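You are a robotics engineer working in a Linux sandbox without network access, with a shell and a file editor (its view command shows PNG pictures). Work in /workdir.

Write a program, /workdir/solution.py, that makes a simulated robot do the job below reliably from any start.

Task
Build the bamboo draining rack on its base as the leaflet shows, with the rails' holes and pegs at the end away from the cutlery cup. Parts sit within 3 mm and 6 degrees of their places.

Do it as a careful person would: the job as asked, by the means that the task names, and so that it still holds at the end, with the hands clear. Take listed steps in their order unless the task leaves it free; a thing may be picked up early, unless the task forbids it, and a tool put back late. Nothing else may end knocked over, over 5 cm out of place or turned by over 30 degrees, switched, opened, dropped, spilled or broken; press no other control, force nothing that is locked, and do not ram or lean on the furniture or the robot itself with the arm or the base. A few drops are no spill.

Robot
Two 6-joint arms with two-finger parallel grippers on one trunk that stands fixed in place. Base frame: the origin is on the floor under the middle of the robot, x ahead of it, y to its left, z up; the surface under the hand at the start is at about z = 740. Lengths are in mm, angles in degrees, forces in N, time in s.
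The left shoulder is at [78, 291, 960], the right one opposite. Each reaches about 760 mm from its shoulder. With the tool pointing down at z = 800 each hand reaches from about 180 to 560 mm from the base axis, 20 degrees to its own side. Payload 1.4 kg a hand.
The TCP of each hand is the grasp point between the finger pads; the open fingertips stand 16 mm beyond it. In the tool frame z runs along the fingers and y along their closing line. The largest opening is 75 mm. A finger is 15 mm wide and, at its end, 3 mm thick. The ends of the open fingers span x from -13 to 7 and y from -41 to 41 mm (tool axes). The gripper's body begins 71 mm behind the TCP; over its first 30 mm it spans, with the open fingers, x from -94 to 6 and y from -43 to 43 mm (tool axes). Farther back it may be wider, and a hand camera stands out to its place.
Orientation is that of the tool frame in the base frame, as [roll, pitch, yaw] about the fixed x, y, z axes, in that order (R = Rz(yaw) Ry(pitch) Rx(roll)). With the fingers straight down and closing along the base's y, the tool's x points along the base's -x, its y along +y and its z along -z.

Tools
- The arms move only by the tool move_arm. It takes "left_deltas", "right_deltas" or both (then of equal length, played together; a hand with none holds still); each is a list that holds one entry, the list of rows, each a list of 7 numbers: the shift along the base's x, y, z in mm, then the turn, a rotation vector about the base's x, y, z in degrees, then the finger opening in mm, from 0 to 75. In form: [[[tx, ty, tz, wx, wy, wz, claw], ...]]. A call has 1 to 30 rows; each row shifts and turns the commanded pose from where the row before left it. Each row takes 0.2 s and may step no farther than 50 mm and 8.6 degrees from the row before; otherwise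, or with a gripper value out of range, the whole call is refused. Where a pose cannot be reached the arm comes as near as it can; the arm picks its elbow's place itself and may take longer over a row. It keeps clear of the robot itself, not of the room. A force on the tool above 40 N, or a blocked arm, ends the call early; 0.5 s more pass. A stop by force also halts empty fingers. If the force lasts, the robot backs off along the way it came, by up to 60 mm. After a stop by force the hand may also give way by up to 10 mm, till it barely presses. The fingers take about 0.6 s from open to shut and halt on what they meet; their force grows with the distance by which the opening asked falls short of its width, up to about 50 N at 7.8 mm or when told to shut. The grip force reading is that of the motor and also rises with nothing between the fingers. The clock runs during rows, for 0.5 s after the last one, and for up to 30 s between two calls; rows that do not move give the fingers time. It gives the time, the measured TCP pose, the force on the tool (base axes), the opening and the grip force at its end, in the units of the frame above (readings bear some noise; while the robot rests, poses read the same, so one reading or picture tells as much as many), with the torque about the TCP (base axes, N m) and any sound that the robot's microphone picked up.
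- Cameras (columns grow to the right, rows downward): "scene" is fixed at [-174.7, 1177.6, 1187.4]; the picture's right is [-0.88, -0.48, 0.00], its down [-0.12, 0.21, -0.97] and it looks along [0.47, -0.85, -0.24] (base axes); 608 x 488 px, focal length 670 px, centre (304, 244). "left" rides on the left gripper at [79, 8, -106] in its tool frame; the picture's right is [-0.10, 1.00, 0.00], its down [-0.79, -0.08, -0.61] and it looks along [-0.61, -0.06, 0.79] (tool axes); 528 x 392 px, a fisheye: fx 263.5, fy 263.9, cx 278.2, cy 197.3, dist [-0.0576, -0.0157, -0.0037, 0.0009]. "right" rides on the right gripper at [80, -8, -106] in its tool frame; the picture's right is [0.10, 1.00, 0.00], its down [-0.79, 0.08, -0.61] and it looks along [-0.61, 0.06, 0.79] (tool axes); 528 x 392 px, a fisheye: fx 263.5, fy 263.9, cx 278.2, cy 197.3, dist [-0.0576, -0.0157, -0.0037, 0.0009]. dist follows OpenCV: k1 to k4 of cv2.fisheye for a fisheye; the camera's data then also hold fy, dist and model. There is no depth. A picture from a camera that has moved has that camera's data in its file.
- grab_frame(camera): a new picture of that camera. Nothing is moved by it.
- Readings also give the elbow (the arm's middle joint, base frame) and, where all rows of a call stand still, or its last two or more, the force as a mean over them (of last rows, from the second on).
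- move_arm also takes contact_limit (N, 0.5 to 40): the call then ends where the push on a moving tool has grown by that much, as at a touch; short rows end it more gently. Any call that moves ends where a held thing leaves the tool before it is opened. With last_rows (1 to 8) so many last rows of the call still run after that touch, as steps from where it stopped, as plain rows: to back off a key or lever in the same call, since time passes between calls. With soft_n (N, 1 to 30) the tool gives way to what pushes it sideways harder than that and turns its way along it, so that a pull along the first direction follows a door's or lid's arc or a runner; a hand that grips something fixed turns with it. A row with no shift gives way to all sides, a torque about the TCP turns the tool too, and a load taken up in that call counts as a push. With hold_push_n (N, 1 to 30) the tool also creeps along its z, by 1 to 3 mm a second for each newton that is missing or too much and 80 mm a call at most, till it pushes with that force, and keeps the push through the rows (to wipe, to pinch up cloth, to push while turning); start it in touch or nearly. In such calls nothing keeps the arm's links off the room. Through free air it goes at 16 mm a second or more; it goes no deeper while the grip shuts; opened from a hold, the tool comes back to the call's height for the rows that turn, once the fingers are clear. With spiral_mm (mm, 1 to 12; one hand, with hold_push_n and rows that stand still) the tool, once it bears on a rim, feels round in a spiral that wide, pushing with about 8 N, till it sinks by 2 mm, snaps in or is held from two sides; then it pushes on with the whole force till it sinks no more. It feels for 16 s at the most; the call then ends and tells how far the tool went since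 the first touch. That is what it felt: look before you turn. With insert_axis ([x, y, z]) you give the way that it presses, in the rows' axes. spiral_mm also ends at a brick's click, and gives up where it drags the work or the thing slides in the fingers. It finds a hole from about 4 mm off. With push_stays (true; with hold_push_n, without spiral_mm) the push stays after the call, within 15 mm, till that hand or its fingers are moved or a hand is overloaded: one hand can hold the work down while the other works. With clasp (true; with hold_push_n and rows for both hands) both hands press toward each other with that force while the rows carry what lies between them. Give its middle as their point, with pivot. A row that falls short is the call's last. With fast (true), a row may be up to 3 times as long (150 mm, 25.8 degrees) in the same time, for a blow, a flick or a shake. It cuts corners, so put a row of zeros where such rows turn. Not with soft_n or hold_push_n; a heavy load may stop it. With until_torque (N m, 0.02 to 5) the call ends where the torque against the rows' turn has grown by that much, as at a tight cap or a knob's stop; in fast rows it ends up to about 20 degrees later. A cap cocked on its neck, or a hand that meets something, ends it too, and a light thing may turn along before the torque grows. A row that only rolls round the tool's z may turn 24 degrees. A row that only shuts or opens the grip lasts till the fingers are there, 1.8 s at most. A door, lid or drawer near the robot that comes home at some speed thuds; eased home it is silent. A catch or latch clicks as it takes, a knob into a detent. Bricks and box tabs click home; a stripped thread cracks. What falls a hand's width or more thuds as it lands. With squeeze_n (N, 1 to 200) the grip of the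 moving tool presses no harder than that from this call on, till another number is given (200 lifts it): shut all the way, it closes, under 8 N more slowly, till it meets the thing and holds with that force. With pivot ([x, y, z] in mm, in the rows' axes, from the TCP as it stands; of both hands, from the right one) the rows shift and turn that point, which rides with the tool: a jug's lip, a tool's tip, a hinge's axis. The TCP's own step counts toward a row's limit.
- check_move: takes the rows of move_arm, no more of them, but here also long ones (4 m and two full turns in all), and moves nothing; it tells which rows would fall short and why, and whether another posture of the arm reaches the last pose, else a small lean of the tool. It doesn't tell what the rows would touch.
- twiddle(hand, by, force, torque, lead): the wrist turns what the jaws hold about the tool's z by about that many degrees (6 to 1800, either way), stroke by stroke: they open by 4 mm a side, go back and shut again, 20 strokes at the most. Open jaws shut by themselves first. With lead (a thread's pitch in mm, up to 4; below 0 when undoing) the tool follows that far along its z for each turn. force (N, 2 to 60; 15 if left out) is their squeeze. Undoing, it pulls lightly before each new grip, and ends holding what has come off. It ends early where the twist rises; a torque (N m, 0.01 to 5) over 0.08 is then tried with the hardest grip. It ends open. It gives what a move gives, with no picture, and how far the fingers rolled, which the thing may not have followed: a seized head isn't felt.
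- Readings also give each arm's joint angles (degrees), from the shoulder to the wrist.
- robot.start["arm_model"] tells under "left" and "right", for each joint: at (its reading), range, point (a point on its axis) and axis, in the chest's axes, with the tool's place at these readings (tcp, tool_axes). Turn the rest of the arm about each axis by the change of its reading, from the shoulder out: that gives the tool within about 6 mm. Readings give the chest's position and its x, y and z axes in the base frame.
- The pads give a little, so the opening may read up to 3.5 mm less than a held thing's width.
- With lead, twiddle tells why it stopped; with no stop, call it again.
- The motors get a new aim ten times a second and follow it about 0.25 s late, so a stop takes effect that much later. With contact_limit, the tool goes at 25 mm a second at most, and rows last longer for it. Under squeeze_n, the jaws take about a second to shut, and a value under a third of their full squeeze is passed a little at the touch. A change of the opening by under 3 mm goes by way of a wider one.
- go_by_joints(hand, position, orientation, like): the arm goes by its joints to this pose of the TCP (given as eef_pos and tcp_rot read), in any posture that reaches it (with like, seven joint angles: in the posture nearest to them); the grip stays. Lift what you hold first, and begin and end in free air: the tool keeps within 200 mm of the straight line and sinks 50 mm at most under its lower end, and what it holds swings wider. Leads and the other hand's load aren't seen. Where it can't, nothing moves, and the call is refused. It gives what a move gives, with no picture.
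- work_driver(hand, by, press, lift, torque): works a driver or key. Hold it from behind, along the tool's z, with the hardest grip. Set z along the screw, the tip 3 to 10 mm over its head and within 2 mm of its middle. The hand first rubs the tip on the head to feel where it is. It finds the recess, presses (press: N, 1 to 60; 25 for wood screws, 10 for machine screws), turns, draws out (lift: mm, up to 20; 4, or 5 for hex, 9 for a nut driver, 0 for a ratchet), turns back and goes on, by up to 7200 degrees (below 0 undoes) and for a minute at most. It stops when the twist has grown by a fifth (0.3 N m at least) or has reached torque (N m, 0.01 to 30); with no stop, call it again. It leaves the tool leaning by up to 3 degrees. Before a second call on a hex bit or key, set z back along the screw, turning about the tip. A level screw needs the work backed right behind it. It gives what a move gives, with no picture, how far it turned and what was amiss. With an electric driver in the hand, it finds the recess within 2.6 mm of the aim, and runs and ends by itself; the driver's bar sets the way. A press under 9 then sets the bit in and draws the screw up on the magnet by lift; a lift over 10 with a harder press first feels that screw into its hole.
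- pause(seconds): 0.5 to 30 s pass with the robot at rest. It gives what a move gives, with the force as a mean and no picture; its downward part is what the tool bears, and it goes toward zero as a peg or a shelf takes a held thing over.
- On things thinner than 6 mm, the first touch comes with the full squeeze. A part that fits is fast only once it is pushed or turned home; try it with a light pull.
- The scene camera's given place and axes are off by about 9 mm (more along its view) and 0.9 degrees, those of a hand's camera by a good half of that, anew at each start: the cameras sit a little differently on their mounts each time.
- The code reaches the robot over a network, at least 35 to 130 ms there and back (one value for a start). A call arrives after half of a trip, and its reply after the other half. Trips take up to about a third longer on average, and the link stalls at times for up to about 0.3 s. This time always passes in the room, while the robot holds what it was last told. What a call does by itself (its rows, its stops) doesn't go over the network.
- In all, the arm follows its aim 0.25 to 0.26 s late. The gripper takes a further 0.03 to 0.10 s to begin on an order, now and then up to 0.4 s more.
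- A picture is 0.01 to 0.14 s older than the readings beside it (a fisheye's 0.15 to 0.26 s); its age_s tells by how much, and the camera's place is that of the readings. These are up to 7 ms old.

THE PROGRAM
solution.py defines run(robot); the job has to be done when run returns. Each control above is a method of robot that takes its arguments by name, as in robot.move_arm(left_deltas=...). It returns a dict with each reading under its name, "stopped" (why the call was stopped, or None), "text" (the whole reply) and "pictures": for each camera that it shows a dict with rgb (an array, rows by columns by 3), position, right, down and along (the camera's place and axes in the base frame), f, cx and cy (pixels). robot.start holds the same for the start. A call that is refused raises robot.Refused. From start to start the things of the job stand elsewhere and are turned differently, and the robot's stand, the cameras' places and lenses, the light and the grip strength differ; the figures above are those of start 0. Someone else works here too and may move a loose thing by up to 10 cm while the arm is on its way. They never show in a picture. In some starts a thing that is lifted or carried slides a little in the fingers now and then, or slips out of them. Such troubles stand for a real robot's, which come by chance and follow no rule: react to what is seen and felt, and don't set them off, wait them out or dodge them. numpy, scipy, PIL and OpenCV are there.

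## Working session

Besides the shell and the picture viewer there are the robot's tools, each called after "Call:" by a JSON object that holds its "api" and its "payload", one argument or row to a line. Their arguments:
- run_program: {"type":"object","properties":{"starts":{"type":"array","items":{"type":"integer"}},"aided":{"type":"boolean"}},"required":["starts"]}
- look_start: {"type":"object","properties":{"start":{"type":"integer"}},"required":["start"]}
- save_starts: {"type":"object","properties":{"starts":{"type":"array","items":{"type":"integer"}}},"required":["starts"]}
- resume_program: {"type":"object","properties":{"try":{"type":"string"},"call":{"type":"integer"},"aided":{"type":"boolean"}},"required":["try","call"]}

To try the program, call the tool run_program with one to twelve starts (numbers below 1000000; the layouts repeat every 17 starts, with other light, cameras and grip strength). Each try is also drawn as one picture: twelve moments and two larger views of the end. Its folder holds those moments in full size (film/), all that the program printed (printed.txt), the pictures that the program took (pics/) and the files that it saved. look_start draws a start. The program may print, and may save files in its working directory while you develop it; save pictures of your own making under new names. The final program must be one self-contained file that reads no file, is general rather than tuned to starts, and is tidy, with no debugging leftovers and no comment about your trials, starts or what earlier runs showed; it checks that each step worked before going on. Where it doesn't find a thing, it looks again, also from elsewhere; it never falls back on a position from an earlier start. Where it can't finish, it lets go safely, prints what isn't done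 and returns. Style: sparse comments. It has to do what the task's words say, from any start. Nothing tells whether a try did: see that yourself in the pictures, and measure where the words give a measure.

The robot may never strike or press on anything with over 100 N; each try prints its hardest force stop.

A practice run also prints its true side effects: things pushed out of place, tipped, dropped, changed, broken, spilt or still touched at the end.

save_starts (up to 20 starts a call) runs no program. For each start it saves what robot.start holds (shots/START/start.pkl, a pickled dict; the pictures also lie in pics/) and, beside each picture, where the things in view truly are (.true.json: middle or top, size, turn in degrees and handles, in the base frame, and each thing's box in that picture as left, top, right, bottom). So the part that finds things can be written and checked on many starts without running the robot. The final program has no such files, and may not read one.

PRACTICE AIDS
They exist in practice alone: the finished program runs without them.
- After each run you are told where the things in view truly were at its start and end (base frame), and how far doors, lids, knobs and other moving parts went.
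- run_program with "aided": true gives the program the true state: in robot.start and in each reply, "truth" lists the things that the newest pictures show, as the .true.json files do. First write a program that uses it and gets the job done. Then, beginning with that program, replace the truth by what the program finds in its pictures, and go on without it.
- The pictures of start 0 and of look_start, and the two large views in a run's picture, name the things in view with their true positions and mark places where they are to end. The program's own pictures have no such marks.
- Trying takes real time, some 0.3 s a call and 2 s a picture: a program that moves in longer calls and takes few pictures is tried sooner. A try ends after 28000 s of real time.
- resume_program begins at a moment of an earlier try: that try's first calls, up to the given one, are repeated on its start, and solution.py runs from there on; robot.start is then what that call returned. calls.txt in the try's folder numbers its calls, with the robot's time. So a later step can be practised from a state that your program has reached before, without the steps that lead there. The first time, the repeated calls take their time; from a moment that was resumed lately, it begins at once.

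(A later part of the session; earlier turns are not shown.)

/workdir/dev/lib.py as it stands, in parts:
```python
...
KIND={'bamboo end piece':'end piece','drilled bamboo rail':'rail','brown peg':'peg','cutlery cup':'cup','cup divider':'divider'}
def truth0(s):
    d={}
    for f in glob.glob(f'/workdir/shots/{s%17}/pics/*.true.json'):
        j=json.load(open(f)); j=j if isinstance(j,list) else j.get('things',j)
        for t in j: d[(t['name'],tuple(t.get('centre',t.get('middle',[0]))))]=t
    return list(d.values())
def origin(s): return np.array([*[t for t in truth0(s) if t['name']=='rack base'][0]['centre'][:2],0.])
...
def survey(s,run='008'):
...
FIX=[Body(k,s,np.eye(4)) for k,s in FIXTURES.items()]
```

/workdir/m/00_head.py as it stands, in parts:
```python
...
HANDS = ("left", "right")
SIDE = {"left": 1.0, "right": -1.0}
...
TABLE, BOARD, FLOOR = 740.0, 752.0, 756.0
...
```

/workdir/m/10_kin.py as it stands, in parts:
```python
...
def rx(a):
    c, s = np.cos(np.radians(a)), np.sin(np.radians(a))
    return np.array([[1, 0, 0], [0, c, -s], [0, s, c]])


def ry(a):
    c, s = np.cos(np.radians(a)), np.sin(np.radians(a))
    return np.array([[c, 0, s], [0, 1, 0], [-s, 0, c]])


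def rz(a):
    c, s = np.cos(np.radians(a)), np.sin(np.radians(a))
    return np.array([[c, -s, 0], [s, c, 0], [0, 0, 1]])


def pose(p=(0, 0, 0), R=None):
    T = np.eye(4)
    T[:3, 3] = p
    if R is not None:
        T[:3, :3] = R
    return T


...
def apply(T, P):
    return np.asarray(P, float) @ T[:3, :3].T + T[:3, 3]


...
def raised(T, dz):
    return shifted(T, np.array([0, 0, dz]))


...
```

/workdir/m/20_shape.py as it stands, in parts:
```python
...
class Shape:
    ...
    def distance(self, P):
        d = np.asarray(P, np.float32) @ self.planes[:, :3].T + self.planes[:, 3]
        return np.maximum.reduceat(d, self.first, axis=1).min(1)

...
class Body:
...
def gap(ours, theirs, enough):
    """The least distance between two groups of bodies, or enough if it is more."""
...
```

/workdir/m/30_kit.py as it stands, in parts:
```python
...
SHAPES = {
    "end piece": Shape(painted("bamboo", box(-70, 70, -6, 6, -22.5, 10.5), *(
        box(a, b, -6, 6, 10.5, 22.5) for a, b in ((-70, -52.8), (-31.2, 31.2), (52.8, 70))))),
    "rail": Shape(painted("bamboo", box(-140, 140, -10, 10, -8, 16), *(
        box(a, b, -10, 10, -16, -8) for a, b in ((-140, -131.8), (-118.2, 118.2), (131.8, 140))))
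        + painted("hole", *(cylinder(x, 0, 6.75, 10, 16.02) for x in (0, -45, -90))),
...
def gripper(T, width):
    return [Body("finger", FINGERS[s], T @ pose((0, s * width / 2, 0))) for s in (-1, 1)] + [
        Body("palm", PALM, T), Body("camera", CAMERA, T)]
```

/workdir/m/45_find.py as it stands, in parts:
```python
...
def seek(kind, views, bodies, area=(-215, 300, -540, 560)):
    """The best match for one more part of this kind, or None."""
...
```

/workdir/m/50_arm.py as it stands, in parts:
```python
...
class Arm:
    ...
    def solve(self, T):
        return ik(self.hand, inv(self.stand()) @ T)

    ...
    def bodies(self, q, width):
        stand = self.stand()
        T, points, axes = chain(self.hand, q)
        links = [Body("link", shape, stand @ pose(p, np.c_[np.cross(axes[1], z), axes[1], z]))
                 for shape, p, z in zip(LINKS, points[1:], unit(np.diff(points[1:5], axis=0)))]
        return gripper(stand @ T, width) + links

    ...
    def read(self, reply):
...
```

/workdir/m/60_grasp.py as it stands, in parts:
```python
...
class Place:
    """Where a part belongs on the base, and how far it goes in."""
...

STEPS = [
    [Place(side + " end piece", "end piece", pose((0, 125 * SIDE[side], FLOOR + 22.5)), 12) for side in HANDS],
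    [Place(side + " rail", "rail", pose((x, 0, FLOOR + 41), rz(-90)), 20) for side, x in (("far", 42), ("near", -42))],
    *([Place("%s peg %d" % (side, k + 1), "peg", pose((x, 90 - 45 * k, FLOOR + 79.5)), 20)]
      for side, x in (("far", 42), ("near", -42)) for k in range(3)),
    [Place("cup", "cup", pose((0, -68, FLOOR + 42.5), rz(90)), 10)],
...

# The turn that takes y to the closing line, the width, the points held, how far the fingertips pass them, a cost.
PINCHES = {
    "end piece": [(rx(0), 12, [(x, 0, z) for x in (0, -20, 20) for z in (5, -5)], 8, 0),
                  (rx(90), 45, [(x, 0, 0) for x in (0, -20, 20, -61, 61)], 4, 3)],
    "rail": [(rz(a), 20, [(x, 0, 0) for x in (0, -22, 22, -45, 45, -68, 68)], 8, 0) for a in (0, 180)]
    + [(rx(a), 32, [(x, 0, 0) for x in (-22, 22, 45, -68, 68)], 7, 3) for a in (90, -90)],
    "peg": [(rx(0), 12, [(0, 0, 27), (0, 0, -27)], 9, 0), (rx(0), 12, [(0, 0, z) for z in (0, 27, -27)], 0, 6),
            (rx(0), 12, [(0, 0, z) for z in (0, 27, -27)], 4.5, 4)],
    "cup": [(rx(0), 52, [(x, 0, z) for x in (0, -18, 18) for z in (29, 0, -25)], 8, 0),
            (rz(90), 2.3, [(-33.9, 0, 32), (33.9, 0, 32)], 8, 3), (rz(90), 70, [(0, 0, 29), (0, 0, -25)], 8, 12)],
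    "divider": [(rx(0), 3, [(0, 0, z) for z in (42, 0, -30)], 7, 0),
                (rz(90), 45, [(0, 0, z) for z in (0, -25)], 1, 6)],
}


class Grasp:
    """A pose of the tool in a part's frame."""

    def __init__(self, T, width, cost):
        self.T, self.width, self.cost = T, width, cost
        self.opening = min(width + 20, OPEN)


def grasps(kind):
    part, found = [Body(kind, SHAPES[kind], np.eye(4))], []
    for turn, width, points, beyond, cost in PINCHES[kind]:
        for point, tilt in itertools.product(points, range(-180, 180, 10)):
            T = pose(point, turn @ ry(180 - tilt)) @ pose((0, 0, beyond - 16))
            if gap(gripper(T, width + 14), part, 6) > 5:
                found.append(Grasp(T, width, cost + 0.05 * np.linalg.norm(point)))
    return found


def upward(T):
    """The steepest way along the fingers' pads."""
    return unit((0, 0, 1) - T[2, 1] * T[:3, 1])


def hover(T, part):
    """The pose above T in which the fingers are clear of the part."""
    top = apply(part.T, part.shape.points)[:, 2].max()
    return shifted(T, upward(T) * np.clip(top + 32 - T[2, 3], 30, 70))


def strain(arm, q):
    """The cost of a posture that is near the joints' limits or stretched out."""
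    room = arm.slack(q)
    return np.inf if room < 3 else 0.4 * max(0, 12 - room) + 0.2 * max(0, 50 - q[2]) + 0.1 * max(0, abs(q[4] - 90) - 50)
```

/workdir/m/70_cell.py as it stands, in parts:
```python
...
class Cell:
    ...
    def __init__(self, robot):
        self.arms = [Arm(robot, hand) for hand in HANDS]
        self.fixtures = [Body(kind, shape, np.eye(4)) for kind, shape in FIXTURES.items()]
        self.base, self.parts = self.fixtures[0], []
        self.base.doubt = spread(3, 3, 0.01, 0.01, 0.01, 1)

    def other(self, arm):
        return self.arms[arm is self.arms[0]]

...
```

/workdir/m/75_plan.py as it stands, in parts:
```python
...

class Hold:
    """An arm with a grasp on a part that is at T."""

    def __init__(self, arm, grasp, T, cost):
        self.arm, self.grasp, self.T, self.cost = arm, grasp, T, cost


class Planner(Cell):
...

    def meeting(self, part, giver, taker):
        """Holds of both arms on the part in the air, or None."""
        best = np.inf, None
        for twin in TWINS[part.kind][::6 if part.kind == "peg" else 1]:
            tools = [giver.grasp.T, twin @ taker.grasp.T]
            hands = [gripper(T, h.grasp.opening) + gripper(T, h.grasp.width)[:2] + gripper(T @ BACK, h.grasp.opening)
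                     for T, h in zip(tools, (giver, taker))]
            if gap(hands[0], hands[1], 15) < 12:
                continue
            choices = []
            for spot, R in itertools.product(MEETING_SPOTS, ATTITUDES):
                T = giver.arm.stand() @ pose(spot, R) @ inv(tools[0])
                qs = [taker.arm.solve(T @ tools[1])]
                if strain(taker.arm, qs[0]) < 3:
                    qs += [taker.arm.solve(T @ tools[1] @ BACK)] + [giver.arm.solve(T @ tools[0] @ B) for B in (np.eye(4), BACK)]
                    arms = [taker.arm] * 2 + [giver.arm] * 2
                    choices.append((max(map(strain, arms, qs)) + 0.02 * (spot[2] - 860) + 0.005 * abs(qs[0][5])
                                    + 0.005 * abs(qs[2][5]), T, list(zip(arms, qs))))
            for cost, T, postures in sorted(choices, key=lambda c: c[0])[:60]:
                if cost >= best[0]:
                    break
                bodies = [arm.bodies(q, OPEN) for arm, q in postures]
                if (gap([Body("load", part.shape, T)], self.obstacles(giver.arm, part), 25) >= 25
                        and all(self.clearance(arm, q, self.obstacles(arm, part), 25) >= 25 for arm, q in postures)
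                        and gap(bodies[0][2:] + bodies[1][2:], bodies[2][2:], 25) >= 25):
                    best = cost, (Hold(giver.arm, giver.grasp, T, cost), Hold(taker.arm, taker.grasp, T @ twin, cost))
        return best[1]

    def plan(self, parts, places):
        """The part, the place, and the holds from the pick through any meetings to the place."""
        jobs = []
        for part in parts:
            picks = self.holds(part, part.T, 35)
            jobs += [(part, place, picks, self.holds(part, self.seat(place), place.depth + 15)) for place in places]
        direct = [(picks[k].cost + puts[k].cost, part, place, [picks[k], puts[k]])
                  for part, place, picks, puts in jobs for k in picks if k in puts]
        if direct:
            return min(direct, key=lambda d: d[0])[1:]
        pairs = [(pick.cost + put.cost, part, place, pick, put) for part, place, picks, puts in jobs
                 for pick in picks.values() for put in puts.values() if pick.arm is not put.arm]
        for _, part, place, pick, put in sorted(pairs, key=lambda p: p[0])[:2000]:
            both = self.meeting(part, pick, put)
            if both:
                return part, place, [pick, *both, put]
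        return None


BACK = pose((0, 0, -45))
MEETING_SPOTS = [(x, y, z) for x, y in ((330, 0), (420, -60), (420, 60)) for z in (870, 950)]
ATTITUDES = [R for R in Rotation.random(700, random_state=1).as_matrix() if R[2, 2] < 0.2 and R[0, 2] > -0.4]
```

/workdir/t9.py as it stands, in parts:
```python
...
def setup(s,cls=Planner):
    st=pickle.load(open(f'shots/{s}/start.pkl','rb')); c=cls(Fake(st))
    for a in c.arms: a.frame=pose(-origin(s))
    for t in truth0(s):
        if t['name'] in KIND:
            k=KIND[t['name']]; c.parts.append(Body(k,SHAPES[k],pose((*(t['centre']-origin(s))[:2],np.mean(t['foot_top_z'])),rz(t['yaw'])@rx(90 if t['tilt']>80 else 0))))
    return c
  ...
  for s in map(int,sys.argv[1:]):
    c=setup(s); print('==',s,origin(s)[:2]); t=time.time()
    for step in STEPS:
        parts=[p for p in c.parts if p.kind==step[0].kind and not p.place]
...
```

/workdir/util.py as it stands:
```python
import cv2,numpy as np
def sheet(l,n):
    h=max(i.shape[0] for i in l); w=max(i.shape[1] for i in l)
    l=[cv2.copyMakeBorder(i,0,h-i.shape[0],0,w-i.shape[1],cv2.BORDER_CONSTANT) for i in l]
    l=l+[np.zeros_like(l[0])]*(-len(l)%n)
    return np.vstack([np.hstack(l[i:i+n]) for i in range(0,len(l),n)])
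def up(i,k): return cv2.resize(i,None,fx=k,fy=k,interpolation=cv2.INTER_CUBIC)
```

```bash
cd /workdir && cat > t10.py <<'E'
exec(open('dev/lib.py').read())
for s in range(17):
    o=origin(s); print(s,o[:2].astype(int),' '.join('%s(%d,%d,%d y%d t%d)'%(KIND[t['name']][0],*(t['centre']-o)[:2],t['foot_top_z'][0],t['yaw'],t['tilt']) for t in sorted(truth0(s),key=lambda t:t['name']) if KIND.get(t['name']) in('end piece','rail') or KIND.get(t['name'])=='cup' and s in(7,8,14)))
E
python t10.py
```

```text
0 [474 115] e(-86,-224,752 y1 t0) e(143,-327,740 y93 t0) r(-20,210,752 y0 t0) r(18,293,752 y-15 t0)
1 [424  15] e(-140,24,752 y65 t0) e(93,-400,740 y-35 t10) r(-20,210,752 y0 t0) r(11,345,752 y-3 t0)
2 [474  15] e(-103,-410,740 y-12 t0) e(-197,-254,740 y-96 t0) r(-20,210,752 y0 t0) r(-20,285,752 y0 t0)
3 [424  65] e(-127,-181,752 y-74 t0) e(73,-410,740 y-163 t90) r(-20,210,752 y0 t0) r(-58,283,752 y171 t0)
4 [424 165] e(-85,-200,752 y180 t0) e(-156,68,752 y-82 t0) r(-20,210,752 y0 t0) r(31,291,752 y168 t0)
5 [374 115] e(72,-336,752 y5 t0) e(-85,-255,752 y180 t0) r(-20,210,752 y0 t0) r(11,291,752 y171 t0)
6 [424 -35] e(-123,-143,752 y99 t0) e(8,-246,752 y-86 t0) r(-20,210,752 y0 t0) r(-6,305,752 y-176 t0)
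7 [374  65] e(164,-372,740 y95 t90) e(-100,-215,752 y13 t0) c(-130,-332,752 y-169 t0) r(-20,210,752 y0 t0) r(-53,362,752 y56 t0)
8 [474  65] e(165,-364,740 y154 t7) e(-143,-168,752 y86 t0) c(-148,-333,752 y129 t0) r(-20,210,752 y0 t0) r(-20,285,752 y0 t0)
9 [474  65] e(-154,-47,752 y-120 t0) e(162,-354,740 y98 t90) r(-20,210,752 y0 t0) r(-37,264,752 y172 t0)
10 [424 115] e(87,-423,740 y26 t90) e(-130,-196,752 y23 t0) r(-20,210,752 y0 t0) r(1,376,740 y-75 t5)
11 [424  65] e(-186,-77,740 y92 t0) e(-54,-420,740 y177 t0) r(-20,210,752 y0 t0) r(-41,382,740 y55 t5)
12 [474  15] e(-165,-346,752 y-97 t0) e(-85,-255,752 y180 t0) r(-20,210,752 y0 t0) r(19,309,752 y20 t0)
13 [424  15] e(-146,-146,752 y71 t0) e(197,-312,740 y-71 t0) r(-11,218,752 y163 t0) r(-12,344,752 y-6 t0)
14 [374 115] e(-111,-184,752 y180 t0) e(-85,-255,752 y180 t0) c(-148,-334,752 y121 t0) r(-20,210,752 y0 t0) r(-20,285,752 y0 t0)
15 [424  65] e(102,-399,740 y-11 t0) e(-122,-216,752 y180 t0) r(-20,210,752 y0 t0) r(-20,285,752 y0 t0)
16 [474  15] e(-85,-200,752 y180 t0) e(-184,-189,740 y-87 t0) r(-20,210,752 y0 t0) r(-53,279,752 y14 t0)
```

```bash
cd /workdir && python - <<'E'
s=open('m/60_grasp.py').read()
a=s.index('STEPS = ['); b=s.index('# The turn that')
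s=s[:a]+'''RAILS = (("far", 42), ("near", -42))
PLACES = [
    *(Place(side + " end piece", "end piece", pose((0, 125 * SIDE[side], FLOOR + 22.5)), 12) for side in HANDS),
    *(Place(side + " rail", "rail", pose((x, 0, FLOOR + 41), rz(-90)), 20) for side, x in RAILS),
    *(Place("%s peg %d" % (side, k + 1), "peg", pose((x, 90 - 45 * k, FLOOR + 79.5)), 20)
      for side, x in RAILS for k in range(3)),
    Place("cup", "cup", pose((0, -68, FLOOR + 42.5), rz(90)), 10),
    Place("divider", "divider", pose((0, -68, FLOOR + 54.8)), 83),
]
TWINS = {kind: [pose(R=rz(a)) for a in range(0, 360, {"rail": 360, "peg": 15}.get(kind, 180))] for kind in SHAPES}

'''+s[b:]
s=s.replace('''(0, -20, 20, -61, 61)], 4, 3)],''','''(0, -20, 20, -61, 61)], 4, 4),
                  (rz(90), 62.4, [(0, 0, 17)], 0, 6), (rz(90), 62.4, [(0, 0, 19)], 4, 5),
                  (rz(90), 17.2, [(-61.4, 0, 17), (61.4, 0, 17)], 0, 9)],''')
s=s.replace('''if gap(gripper(T, width + 14), part, 6) > 5:''','''if gap(gripper(T, width + 8), part, 2) > 1.5:''')
s=s.replace('''np.linalg.norm(point)))
    return found''','''np.linalg.norm(point)))
    return sorted(found, key=lambda grasp: grasp.cost)''')
a=s.index('    return np.inf if room')
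s=s[:a]+'''    if room < 3:
        return np.inf
    return 0.4 * max(0, 12 - room) + 0.2 * max(0, 50 - q[2]) + ((q[4] - 90) / 50) ** 2 + (q[5] / 120) ** 2
'''
open('m/60_grasp.py','w').write(s)
s=open('m/75_plan.py').read()
a=s.index('class Hold'); b=s.index('    def meeting')
s=s[:a]+'''BACK = pose((0, 0, -45))
MEETING_SPOTS = [(x, y, z) for x, y in ((330, 0), (420, -60), (420, 60)) for z in (870, 950)]
ATTITUDES = [R for R in Rotation.random(700, random_state=1).as_matrix() if R[2, 2] < 0.2 and R[0, 2] > -0.4]


class Hold:
    """An arm with a grasp on a part that is at T."""

    def __init__(self, arm, grasp, part, T, cost):
        self.arm, self.grasp, self.part, self.T, self.cost = arm, grasp, part, T, cost


def cheapest(holds):
    return min(filter(None, holds), key=lambda hold: hold.cost, default=None)


class Planner(Cell):
    def __init__(self, robot):
        super().__init__(robot)
        self.grasps = {kind: grasps(kind) for kind in SHAPES}

    def hold(self, arm, grasp, part, rise, *but):
        """The best way to have this grasp on the part and to raise it, or None."""
        ground = [b for b in self.fixtures if b.kind in ("table", "board", "base")]
        obstacles, choices, best = self.obstacles(arm, part, *but, *ground), [], None
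        for twin in TWINS[part.kind]:
            at = part.T @ twin @ grasp.T
            if at[2, 2] < -0.2 and abs(at[2, 1]) < 0.8 and strain(arm, arm.solve(at)) < np.inf:
                qs = [arm.solve(T) for T in (at, hover(at, part), raised(at, rise))]
                choices.append((max(strain(arm, q) for q in qs) + 4 + 4 * at[2, 2] + grasp.cost / 2, twin, qs))
        for cost, twin, qs in sorted(choices, key=lambda c: c[0]):
            if cost >= (best.cost if best else np.inf):
                break
            low, high = (arm.bodies(q, grasp.opening) for q in qs[:2])
            room = gap(low[:2] + high[:2], obstacles, gap(low[2:] + high[2:4], obstacles + ground, 17) - 5)
            if room > 1.5 and gap(low[:2], ground, 1) > 0.5:
                best = cheapest([best, Hold(arm, grasp, part, part.T @ twin, cost + 36 / room - 3)])
        return best

'''+s[b:]
a=s.index('    def plan')
s=s[:a]+'''    def plan(self, parts, place):
        """The holds that take one of the parts from where it lies, through any meetings, to the place."""
        seated, picks, puts, best = Body(place.kind, SHAPES[place.kind], self.seat(place)), [], [], (np.inf, None)
        for grasp, arm in itertools.product(self.grasps[place.kind], self.arms):
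            if grasp.cost >= best[0]:
                break
            put = self.hold(arm, grasp, seated, place.depth + 15, *parts)
            pick = cheapest(self.hold(arm, grasp, part, 35) for part in parts if put or not best[1])
            picks, puts = picks + [pick] * bool(pick), puts + [put] * bool(put)
            cost = pick.cost + put.cost + 2 * (arm is not self.busy) if pick and put else np.inf
            if cost < best[0]:
                best = cost, [pick, put]
        if best[1]:
            return best[1]
        pairs = [(pick, put) for pick in picks for put in puts if pick.arm is not put.arm]
        for pick, put in sorted(pairs, key=lambda pair: pair[0].cost + pair[1].cost)[:3000]:
            both = self.meeting(pick, put)
            if both:
                return [pick, *both, put]
        return None
'''
s=s.replace('def meeting(self, part, giver, taker):','def meeting(self, giver, taker):').replace('''        best = np.inf, None
        for twin in TWINS[part.kind][::6''','''        part, best = giver.part, (np.inf, None)
        for twin in TWINS[part.kind][::6''').replace('''(Hold(giver.arm, giver.grasp, T, cost), Hold(taker.arm, taker.grasp, T @ twin, cost))''','''[Hold(h.arm, h.grasp, part, U, cost) for h, U in ((giver, T), (taker, T @ twin))]''').replace(''' + 0.005 * abs(qs[0][5])
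                                    + 0.005 * abs(qs[2][5]), T,''',', T,')
open('m/75_plan.py','w').write(s)
s=open('m/70_cell.py').read()
s=s.replace("self.base, self.parts = self.fixtures[0], []","self.base, self.parts, self.busy = self.fixtures[0], [], None")
open('m/70_cell.py','w').write(s)
s=open('t9.py').read()
a=s.index('    for step in STEPS')
s=s[:a]+'''    for pl in PLACES[:int(os.environ.get('N',12))]:
        parts=[p for p in c.parts if p.kind==pl.kind and not p.place]
        hs=c.plan(parts,pl)
        if hs is None: print('NONE',pl.name); continue
        p=hs[0].part; c.busy=hs[-1].arm; p.T,p.place=pl.T,pl; print(' '+p.kind[0]+'%d'%hs[0].grasp.width,'>'.join(map(desc,hs)),end=';')
    print(' t',round(time.time()-t))
'''
s=s.replace("print('==',s,origin(s)[:2])","print('==',s,end=' ')").replace("rx(90 if","rx(int(os.environ.get('F',90)) if")
open('t9.py','w').write(s)
E
(N=2 python t9.py 0 1 2 3 4 5 6 7 8 & N=2 python t9.py 9 10 11 12 13 14 15 16 > /tmp/b; wait; cat /tmp/b;  N=2 F=-90 python t9.py 3 7 9 10)
```

```text
== 0 NONE left end piece
NONE right end piece
 t 1
== 1 NONE left end piece
NONE right end piece
 t 1
== 2 NONE left end piece
NONE right end piece
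 t 1
== 3 NONE left end piece
NONE right end piece
 t 1
== 4 NONE left end piece
NONE right end piece
 t 1
== 5 NONE left end piece
NONE right end piece
 t 1
== 6 NONE left end piece
NONE right end piece
 t 1
== 7 NONE left end piece
NONE right end piece
 t 1
== 8 NONE left end piece
NONE right end piece
 t 1
== 9 NONE left end piece
NONE right end piece
 t 1
== 10 NONE left end piece
NONE right end piece
 t 1
== 11 NONE left end piece
NONE right end piece
 t 1
== 12 NONE left end piece
NONE right end piece
 t 1
== 13 NONE left end piece
NONE right end piece
 t 1
== 14 NONE left end piece
NONE right end piece
 t 2
== 15 NONE left end piece
NONE right end piece
 t 1
== 16 NONE left end piece
NONE right end piece
 t 1
== 3 NONE left end piece
NONE right end piece
 t 1
== 7 NONE left end piece
NONE right end piece
 t 1
== 9 NONE left end piece
NONE right end piece
 t 1
== 10 NONE left end piece
NONE right end piece
 t 1
```

```bash
cd /workdir && sed -i 's/gap(low\[2:\] + high\[2:4\]/gap(low[2:4] + low[5:] + high[2:4]/' m/75_plan.py && (N=2 python t9.py 0 1 2 3 4 5 6 7 8 & N=2 python t9.py 9 10 11 12 13 14 15 16 > /tmp/b; wait; cat /tmp/b;  N=2 F=-90 python t9.py 3 7 9 10)
```

```text
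== 0  e12 l t20 y1 c1>l t20 y0 c0; e62 r t29 y2 c11>r t29 y90 c4; t 0
== 1  e12 l t0 y-115 c0>l t0 y0 c0; e12 r t9 y-35 c0>r t9 y0 c0; t 0
== 2  e12 l t29 y-96 c1>l t29 y0 c1; e62 r t0 y-102 c3>r t0 y90 c3; t 0
== 3  e12 l t9 y-74 c0>l t9 y0 c0; e45 r t20 y16 c4>r t31 y37 c1>l t53 y1 c1>l t20 y0 c1; t 1
== 4  e12 l t0 y0 c0>l t0 y0 c0; e12 l t0 y-82 c0>l t0 y0 c0; t 0
== 5  e62 l t29 y-90 c4>l t29 y-90 c4; e62 r t0 y-85 c4>r t0 y90 c3; t 1
== 6  e12 l t20 y-81 c0>l t20 y0 c0; e62 r t20 y3 c5>r t20 y90 c4; t 1
== 7  e12 l t9 y-167 c1>l t9 y0 c0; e45 r t0 y-85 c3>r t24 y72 c3>l t-54 y-174 c3>l t9 y0 c1; t 1
== 8  e12 l t9 y-94 c0>l t9 y0 c0; e17 r t-30 y-116 c9>r t-30 y-90 c9; t 0
== 9  e12 l t0 y-119 c0>l t0 y0 c0;NONE right end piece
 t 0
== 10  e12 l t0 y23 c1>l t0 y0 c0;NONE right end piece
 t 1
== 11  e12 l t0 y-88 c0>l t0 y0 c0; e12 r t0 y-3 c0>r t0 y0 c0; t 0
== 12  e62 l t50 y-90 c5>l t50 y-90 c7; e17 r t-10 y-6 c7>r t-10 y-90 c8; t 1
== 13  e12 l t9 y-109 c0>l t9 y0 c0; e17 r t29 y19 c7>r t29 y90 c10; t 0
== 14  e12 l t0 y0 c0>l t0 y0 c0; e62 l t20 y-90 c4>l t20 y-90 c3; t 1
== 15  e12 l t9 y0 c3>l t9 y0 c0; e12 r t9 y-11 c0>r t9 y0 c0; t 0
== 16  e12 l t40 y-87 c2>l t40 y0 c2; e12 r t0 y0 c0>r t0 y0 c0; t 0
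== 3  e12 l t9 y-74 c0>l t9 y0 c0;NONE right end piece
 t 1
== 7  e12 l t9 y-167 c1>l t9 y0 c0; e17 r t50 y5 c15>r t-40 y-90 c12; t 1
== 9  e12 l t0 y-119 c0>l t0 y0 c0; e17 r t50 y7 c14>r t-40 y-90 c11; t 0
== 10  e12 l t0 y23 c1>l t0 y0 c0; e45 r t0 y26 c3>r t24 y72 c3>l t-54 y-174 c3>l t9 y0 c1; t 1
```

```bash
cd /workdir && python - <<'E'
s=open('m/75_plan.py').read()
a=s.index('    def plan')
s=s[:a]+'''    def plan(self, parts, place):
        """The cost, the place, and the holds that take one of the parts there, through any meetings."""
        seated, picks, puts, best = Body(place.kind, SHAPES[place.kind], self.seat(place)), [], [], (HOPELESS, None)
        for grasp, arm in itertools.product(self.grasps[place.kind], self.arms):
            if grasp.cost >= best[0]:
                break
            put = self.hold(arm, grasp, seated, place.depth + 15, *parts)
            pick = cheapest(self.hold(arm, grasp, part, 35) for part in parts if put or best[0] > MEETING_COST)
            picks, puts = picks + [pick] * bool(pick), puts + [put] * bool(put)
            cost = pick.cost + put.cost + 2 * (arm is not self.busy) if pick and put else np.inf
            if cost < best[0]:
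                best = cost, [pick, put]
        pairs = sorted(itertools.product(picks, puts), key=lambda pair: pair[0].cost + pair[1].cost)
        relays = [[pick, put] for pick, put in pairs if pick.arm is not put.arm][:2000]
        relays += [[pick, Hold(self.other(put.arm), grasp, pick.part, None, grasp.cost), put]
                   for pick, put in pairs[:6] if pick.arm is put.arm for grasp in self.grasps[place.kind][::7]]
        for relay in relays:
            cost, holds = sum(hold.cost for hold in relay) + MEETING_COST * (len(relay) - 1), []
            for giver, taker in zip(relay, relay[1:]):
                both = cost < best[0] and self.meeting(giver, taker)
                cost, holds = (cost, holds + both) if both else (np.inf, holds)
            if cost < best[0]:
                best = cost, [relay[0], *holds, relay[-1]]
        return best[0], place, best[1]

    def choose(self, parts, places):
        """The plan to carry out next; two parts are shared between two places at the least cost."""
        if len(parts) == len(places) == 2:
            ways = [[self.plan([part], place) for part, place in zip(order, places)] for order in (parts, parts[::-1])]
            plans = min(ways, key=lambda way: way[0][0] + way[1][0])
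        else:
            plans = [self.plan(parts, place) for place in places]
        return min(plans, key=lambda plan: plan[0])
'''
s=s.replace("MEETING_SPOTS =","MEETING_COST, HOPELESS = 13.0, 1000.0\nMEETING_SPOTS =")
open('m/75_plan.py','w').write(s)
s=open('t9.py').read()
s=s.replace("hs=c.plan(parts,pl)","_,pl,hs=c.choose(parts,[q for q in PLACES if q.kind==pl.kind and not any(p.place is q for p in c.parts)][:1 if pl.kind=='peg' else 2])")
open('t9.py','w').write(s)
E
(N=2 python t9.py 0 2 3 5 7 8 & N=2 python t9.py 9 10 12 13 > /tmp/b; wait; cat /tmp/b;  N=2 F=-90 python t9.py 3 7 9 10)
cat > t11.py <<'E'
exec(open('dev/lib.py').read())
for s in (24,26,27):
    V,B=survey(s); K=FIX+[b for b in B if b.tilt<80]
    p=seek('end piece',V,K); print(s%17,p.T[:3,3],p.T[:3,2])
E
python t11.py
```

```text
== 0  e12 l t20 y1 c1>l t20 y0 c0; e62 r t29 y2 c11>r t29 y90 c4; t 2
== 2  e12 l t29 y-96 c1>l t29 y0 c1; e62 r t0 y-102 c3>r t0 y90 c3; t 2
== 3  e12 r t0 y106 c0>r t0 y0 c0; e45 r t19 y16 c3>r t43 y55 c1>l t39 y2 c1>l t-10 y0 c1; t 4
== 5  e62 r t0 y-85 c4>r t0 y90 c3; e62 l t29 y-90 c4>l t29 y-90 c4; t 2
== 7  e12 r t0 y13 c0>r t0 y0 c0; e45 r t0 y-85 c3>r t17 y34 c3>l t-14 y-167 c3>l t0 y0 c1; t 2
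== 8  e12 r t9 y86 c0>r t9 y0 c0; e62 r t50 y64 c8>r t50 y90 c7; t 1
== 9  e12 r t9 y60 c0>r t9 y0 c0;NONE left end piece
 t 1
== 10  e12 l t0 y23 c1>l t0 y0 c0; e62 r t0 y-64 c3>r t-15 y176 c4>l t-63 y70 c4>l t40 y-119 c2>r t9 y59 c2>r t9 y0 c0; t 8
== 12  e62 r t0 y89 c3>r t0 y90 c3; e12 r t-40 y-97 c3>r t-13 y-52 c1>l t66 y-52 c1>l t40 y0 c2; t 5
== 13  e12 r t0 y71 c0>r t0 y0 c0; e17 r t50 y19 c8>r t50 y90 c8; t 1
== 3  e12 l t9 y-74 c0>l t9 y0 c0; e62 r t0 y-73 c3>r t-15 y176 c4>l t-63 y70 c4>l t-37 y-153 c3>r t-45 y-72 c3>r t0 y0 c0; t 13
== 7  e12 r t0 y13 c0>r t0 y0 c0; e45 r t20 y95 c4>r t43 y55 c1>l t39 y2 c1>l t-10 y0 c1; t 3
== 9  e12 r t9 y60 c0>r t9 y0 c0; e17 r t40 y7 c7>r t-10 y7 c0>l t21 y-94 c0>l t40 y0 c2; t 4
== 10  e12 r t9 y23 c0>r t9 y0 c0; e45 r t10 y26 c3>r t17 y34 c3>l t-6 y-154 c3>l t0 y0 c1; t 3
7 [ 165.13 -373.39  745.99] [ 1.    0.08 -0.  ]
9 [ 162.94 -355.13  746.03] [ 0.99  0.13 -0.  ]
10 [  87.97 -423.87  745.87] [ 0.44 -0.9   0.  ]
```

```bash
cd /workdir && python - <<'E'
s=open('m/60_grasp.py').read()
a=s.index('# The turn that'); b=s.index('class Grasp')
s=s[:a]+'''# The turn that takes y to the closing line, the width, the points held, how far the fingertips pass them, a cost.
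PINCHES = {
    "end piece": [(rx(0), 12, [(x, 0, z) for x in (0, -20, 20) for z in (5, -5)], (8,), 0),
                  (rx(90), 45, [(x, 0, 0) for x in (0, -20, 20, -61, 61)], (3.5,), 3),
                  (rz(90), 62.4, [(0, 0, z) for z in (17, 20, 24, 28)], (0, 3.5), 4),
                  (rz(90), 17.2, [(x, 0, z) for x in (-61.4, 61.4) for z in (17, 24, 28)], (0, 3.5), 6)],
    "rail": [(rz(a), 20, [(x, 0, 0) for x in (0, -22, 22, -45, 45, -68, 68)], (8,), 0) for a in (0, 180)]
    + [(rx(a), 32, [(x, 0, 0) for x in (-22, 22, 45, -68, 68)], (7,), 3) for a in (90, -90)],
    "peg": [(rx(0), 12, [(0, 0, 27), (0, 0, -27)], (9,), 0),
            (rx(0), 12, [(0, 0, z) for z in (0, 27, -27)], (0, 4), 4)],
    "cup": [(rx(0), 52, [(x, 0, z) for x in (0, -18, 18) for z in (29, 0, -25)], (8,), 0),
            (rz(90), 2.3, [(-33.9, 0, 32), (33.9, 0, 32)], (8,), 4)],
    "divider": [(rx(0), 3, [(0, 0, z) for z in (42, 0, -30)], (7,), 0),
                (rz(90), 45, [(0, 0, z) for z in (0, -25, 25)], (1,), 4)],
}
PAD = np.array([(x, 0, 16 - a) for a in np.arange(1, 30) for x in np.arange(5.5, -6.1 - 0.884 * a, -1)])


'''+s[b:]
a=s.index('def grasps'); b=s.index('def upward')
s=s[:a]+'''def grasps(kind):
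    part, found = Body(kind, SHAPES[kind], np.eye(4)), []
    for turn, width, points, depths, cost in PINCHES[kind]:
        for point, beyond, tilt in itertools.product(points, depths, range(-180, 180, 10)):
            T = pose(point, turn @ ry(180 - tilt)) @ pose((0, 0, beyond - 16))
            area = (part.shape.distance(apply(T, PAD + (0, width / 2 - 0.8, 0))) < 0).sum()
            if area >= 22 and gap(gripper(T, width + 8), [part], 2) > 1.2:
                found.append(Grasp(T, width, cost + 0.05 * np.linalg.norm(point) + 150 / area))
    return sorted(found, key=lambda grasp: grasp.cost)


'''+s[b:]
open('m/60_grasp.py','w').write(s)
s=open('m/75_plan.py').read()
s=s.replace("gap(hands[0], hands[1], 15) < 12","gap(hands[0], hands[1], 9) < 8").replace("gap(low[:2], ground, 1) > 0.5","gap(low[:2], ground, 1) > 0.8")
open('m/75_plan.py','w').write(s)
E
(N=2 python t9.py 0 2 3 5 7 8 & N=2 python t9.py 9 10 12 13 > /tmp/b; wait; cat /tmp/b; python t9.py 0 4 7 9 & python t9.py 10 11 13 8 > /tmp/b; wait; cut -d';' -f3- /tmp/b)
```

```text
== 0  e12 l t20 y1 c1>l t20 y0 c0; e62 r t29 y2 c11>r t29 y90 c5; t 2
== 2  e12 l t29 y-96 c1>l t29 y0 c1; e62 r t0 y-102 c4>r t0 y90 c3; t 3
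== 3  e12 r t0 y106 c1>r t0 y0 c0; e45 r t0 y16 c2>r t17 y34 c3>l t-24 y-167 c3>l t-10 y0 c1; t 4
== 5  e62 r t0 y-85 c4>r t0 y90 c3; e62 l t20 y-90 c5>l t20 y-90 c4; t 3
== 7  e12 r t0 y13 c0>r t0 y0 c0; e45 r t0 y-85 c3>r t17 y34 c3>l t-24 y-167 c3>l t-10 y0 c0; t 3
== 8  e12 r t9 y86 c1>r t9 y0 c0; e17 r t40 y64 c8>r t40 y90 c7; t 2
== 9  e12 r t9 y60 c0>r t9 y0 c0; e17 r t40 y7 c8>r t50 y104 c3>l t-40 y155 c3>l t0 y0 c0; t 2
== 10  e12 r t9 y23 c1>r t9 y0 c0; e17 r t10 y-64 c7>r t29 y140 c4>l t-51 y-176 c4>l t0 y0 c0; t 6
== 12  e62 r t0 y89 c4>r t0 y90 c3; e12 r t-40 y-97 c3>r t-13 y-52 c1>l t66 y-52 c1>l t40 y0 c2; t 7
== 13  e12 r t0 y71 c0>r t0 y0 c0; e17 r t50 y19 c8>r t50 y90 c8; t 2
== 0  e12 l t20 y1 c1>l t20 y0 c0; e62 r t29 y2 c11>r t29 y90 c5; r20 l t0 y-14 c0>l t0 y-90 c0; r20 l t9 y0 c0>l t9 y-90 c1; p12 l t40 y-45 c2>l t40 y-14 c2; p12 l t50 y-30 c3>l t50 y-14 c3; p12 l t60 y-14 c4>l t60 y-14 c3; p12 l t60 y0 c4>l t60 y-14 c3; p12 r t40 y44 c2>r t40 y45 c2; p12 r t29 y44 c2>r t29 y59 c2; c2 r t20 y0 c4>r t20 y0 c4; d3 r t40 y90 c3>r t40 y0 c3; t 14
== 4  e12 l t0 y0 c0>l t0 y0 c0; e12 l t0 y-82 c0>l t0 y0 c0; r20 l t0 y0 c0>l t0 y-90 c0; r20 l t0 y-12 c0>l t0 y90 c1; p12 l t20 y-45 c2>l t20 y0 c1; p12 l t29 y-45 c2>l t29 y0 c2; p12 l t29 y-30 c2>l t29 y0 c2; p12 l t40 y-45 c2>l t40 y-14 c2; p12 l t40 y-59 c2>l t40 y-14 c2; p12 l t50 y-45 c3>l t50 y-14 c3; c52 l t20 y-90 c1>l t20 y-90 c6; d3 l t40 y-90 c3>l t40 y0 c2; t 9
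== 7  e12 r t0 y13 c0>r t0 y0 c0; e45 r t0 y-85 c3>r t17 y34 c3>l t-24 y-167 c3>l t-10 y0 c0; r20 l t0 y56 c0>l t0 y-90 c0; r20 l t0 y0 c0>l t0 y-90 c0; p12 l t29 y-45 c2>l t29 y-14 c2; p12 l t40 y-45 c2>l t40 y-14 c2; p12 l t40 y-59 c2>l t40 y-14 c2; p12 r t29 y14 c2>r t29 y59 c2; p12 r t20 y14 c1>r t20 y75 c1; p12 r t9 y14 c1>r t9 y90 c1; c2 r t9 y-79 c4>r t9 y0 c4; d3 r t9 y90 c2>r t9 y0 c2; t 13
== 9  e12 r t9 y60 c0>r t9 y0 c0; e17 r t40 y7 c8>r t50 y104 c3>l t-40 y155 c3>l t0 y0 c0; r20 l t9 y0 c1>l t9 y-90 c0; r20 l t-10 y-8 c0>l t-10 y90 c3; p12 l t50 y-14 c3>l t50 y-14 c3; p12 l t60 y-30 c3>l t60 y-14 c3; p12 r t40 y14 c2>r t40 y45 c2; p12 r t40 y0 c2>r t40 y45 c2; p12 r t29 y0 c2>r t29 y59 c2; p12 r t29 y-14 c2>r t29 y59 c2; c2 r t20 y0 c4>r t20 y0 c4; d3 r t29 y90 c3>r t29 y0 c2; t 13
 r20 l t0 y0 c0>l t0 y-90 c0; r20 l t0 y-75 c1>l t0 y-90 c0; p12 l t29 y-45 c2>l t29 y-14 c2; p12 l t40 y-45 c2>l t40 y-14 c2; p12 l t40 y-45 c2>l t40 y-14 c2; p12 l t50 y-14 c3>l t50 y-14 c3; p12 r t29 y14 c2>r t29 y59 c2; p12 r t29 y44 c2>r t29 y59 c2; c2 r t9 y0 c3>r t9 y0 c4; d3 r t29 y90 c3>r t29 y0 c2; t 16
 r20 l t0 y0 c0>l t0 y-90 c0; r20 l t0 y55 c0>l t0 y-90 c0; p12 l t40 y-45 c2>l t40 y-14 c2; p12 l t50 y-30 c3>l t50 y-14 c3; p12 r t29 y14 c2>r t29 y59 c2; p12 r t29 y14 c2>r t29 y59 c2; p12 r t29 y0 c2>r t29 y59 c2; p12 r t20 y0 c1>r t20 y75 c2; c52 r t0 y90 c1>r t0 y90 c3; d3 r t20 y90 c2>r t20 y0 c2; t 19
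 r20 l t0 y-6 c0>l t0 y-90 c0; r20 l t-10 y-17 c1>l t-10 y90 c5; p12 r t40 y14 c2>r t40 y45 c2; p12 r t29 y0 c2>r t29 y59 c2; p12 r t20 y0 c1>r t20 y14 c2; p12 r t20 y14 c1>r t20 y45 c2; p12 r t20 y14 c1>r t20 y75 c2; p12 r t9 y0 c1>r t9 y14 c1; c52 r t0 y-90 c1>r t0 y90 c3; d3 r t20 y-90 c2>r t20 y0 c2; t 18
 r20 l t0 y0 c0>l t0 y-90 c0; r20 l t20 y0 c0>l t20 y-90 c1; p12 l t50 y-14 c3>l t50 y-14 c3; p12 l t60 y-30 c3>l t60 y-14 c3; p12 r t40 y14 c2>r t40 y45 c2; p12 r t40 y0 c2>r t40 y45 c2; p12 r t29 y0 c2>r t29 y59 c2; p12 r t29 y-14 c2>r t29 y59 c2; c2 r t20 y38 c4>r t20 y0 c4; d3 r t29 y90 c3>r t29 y0 c2; t 13
```

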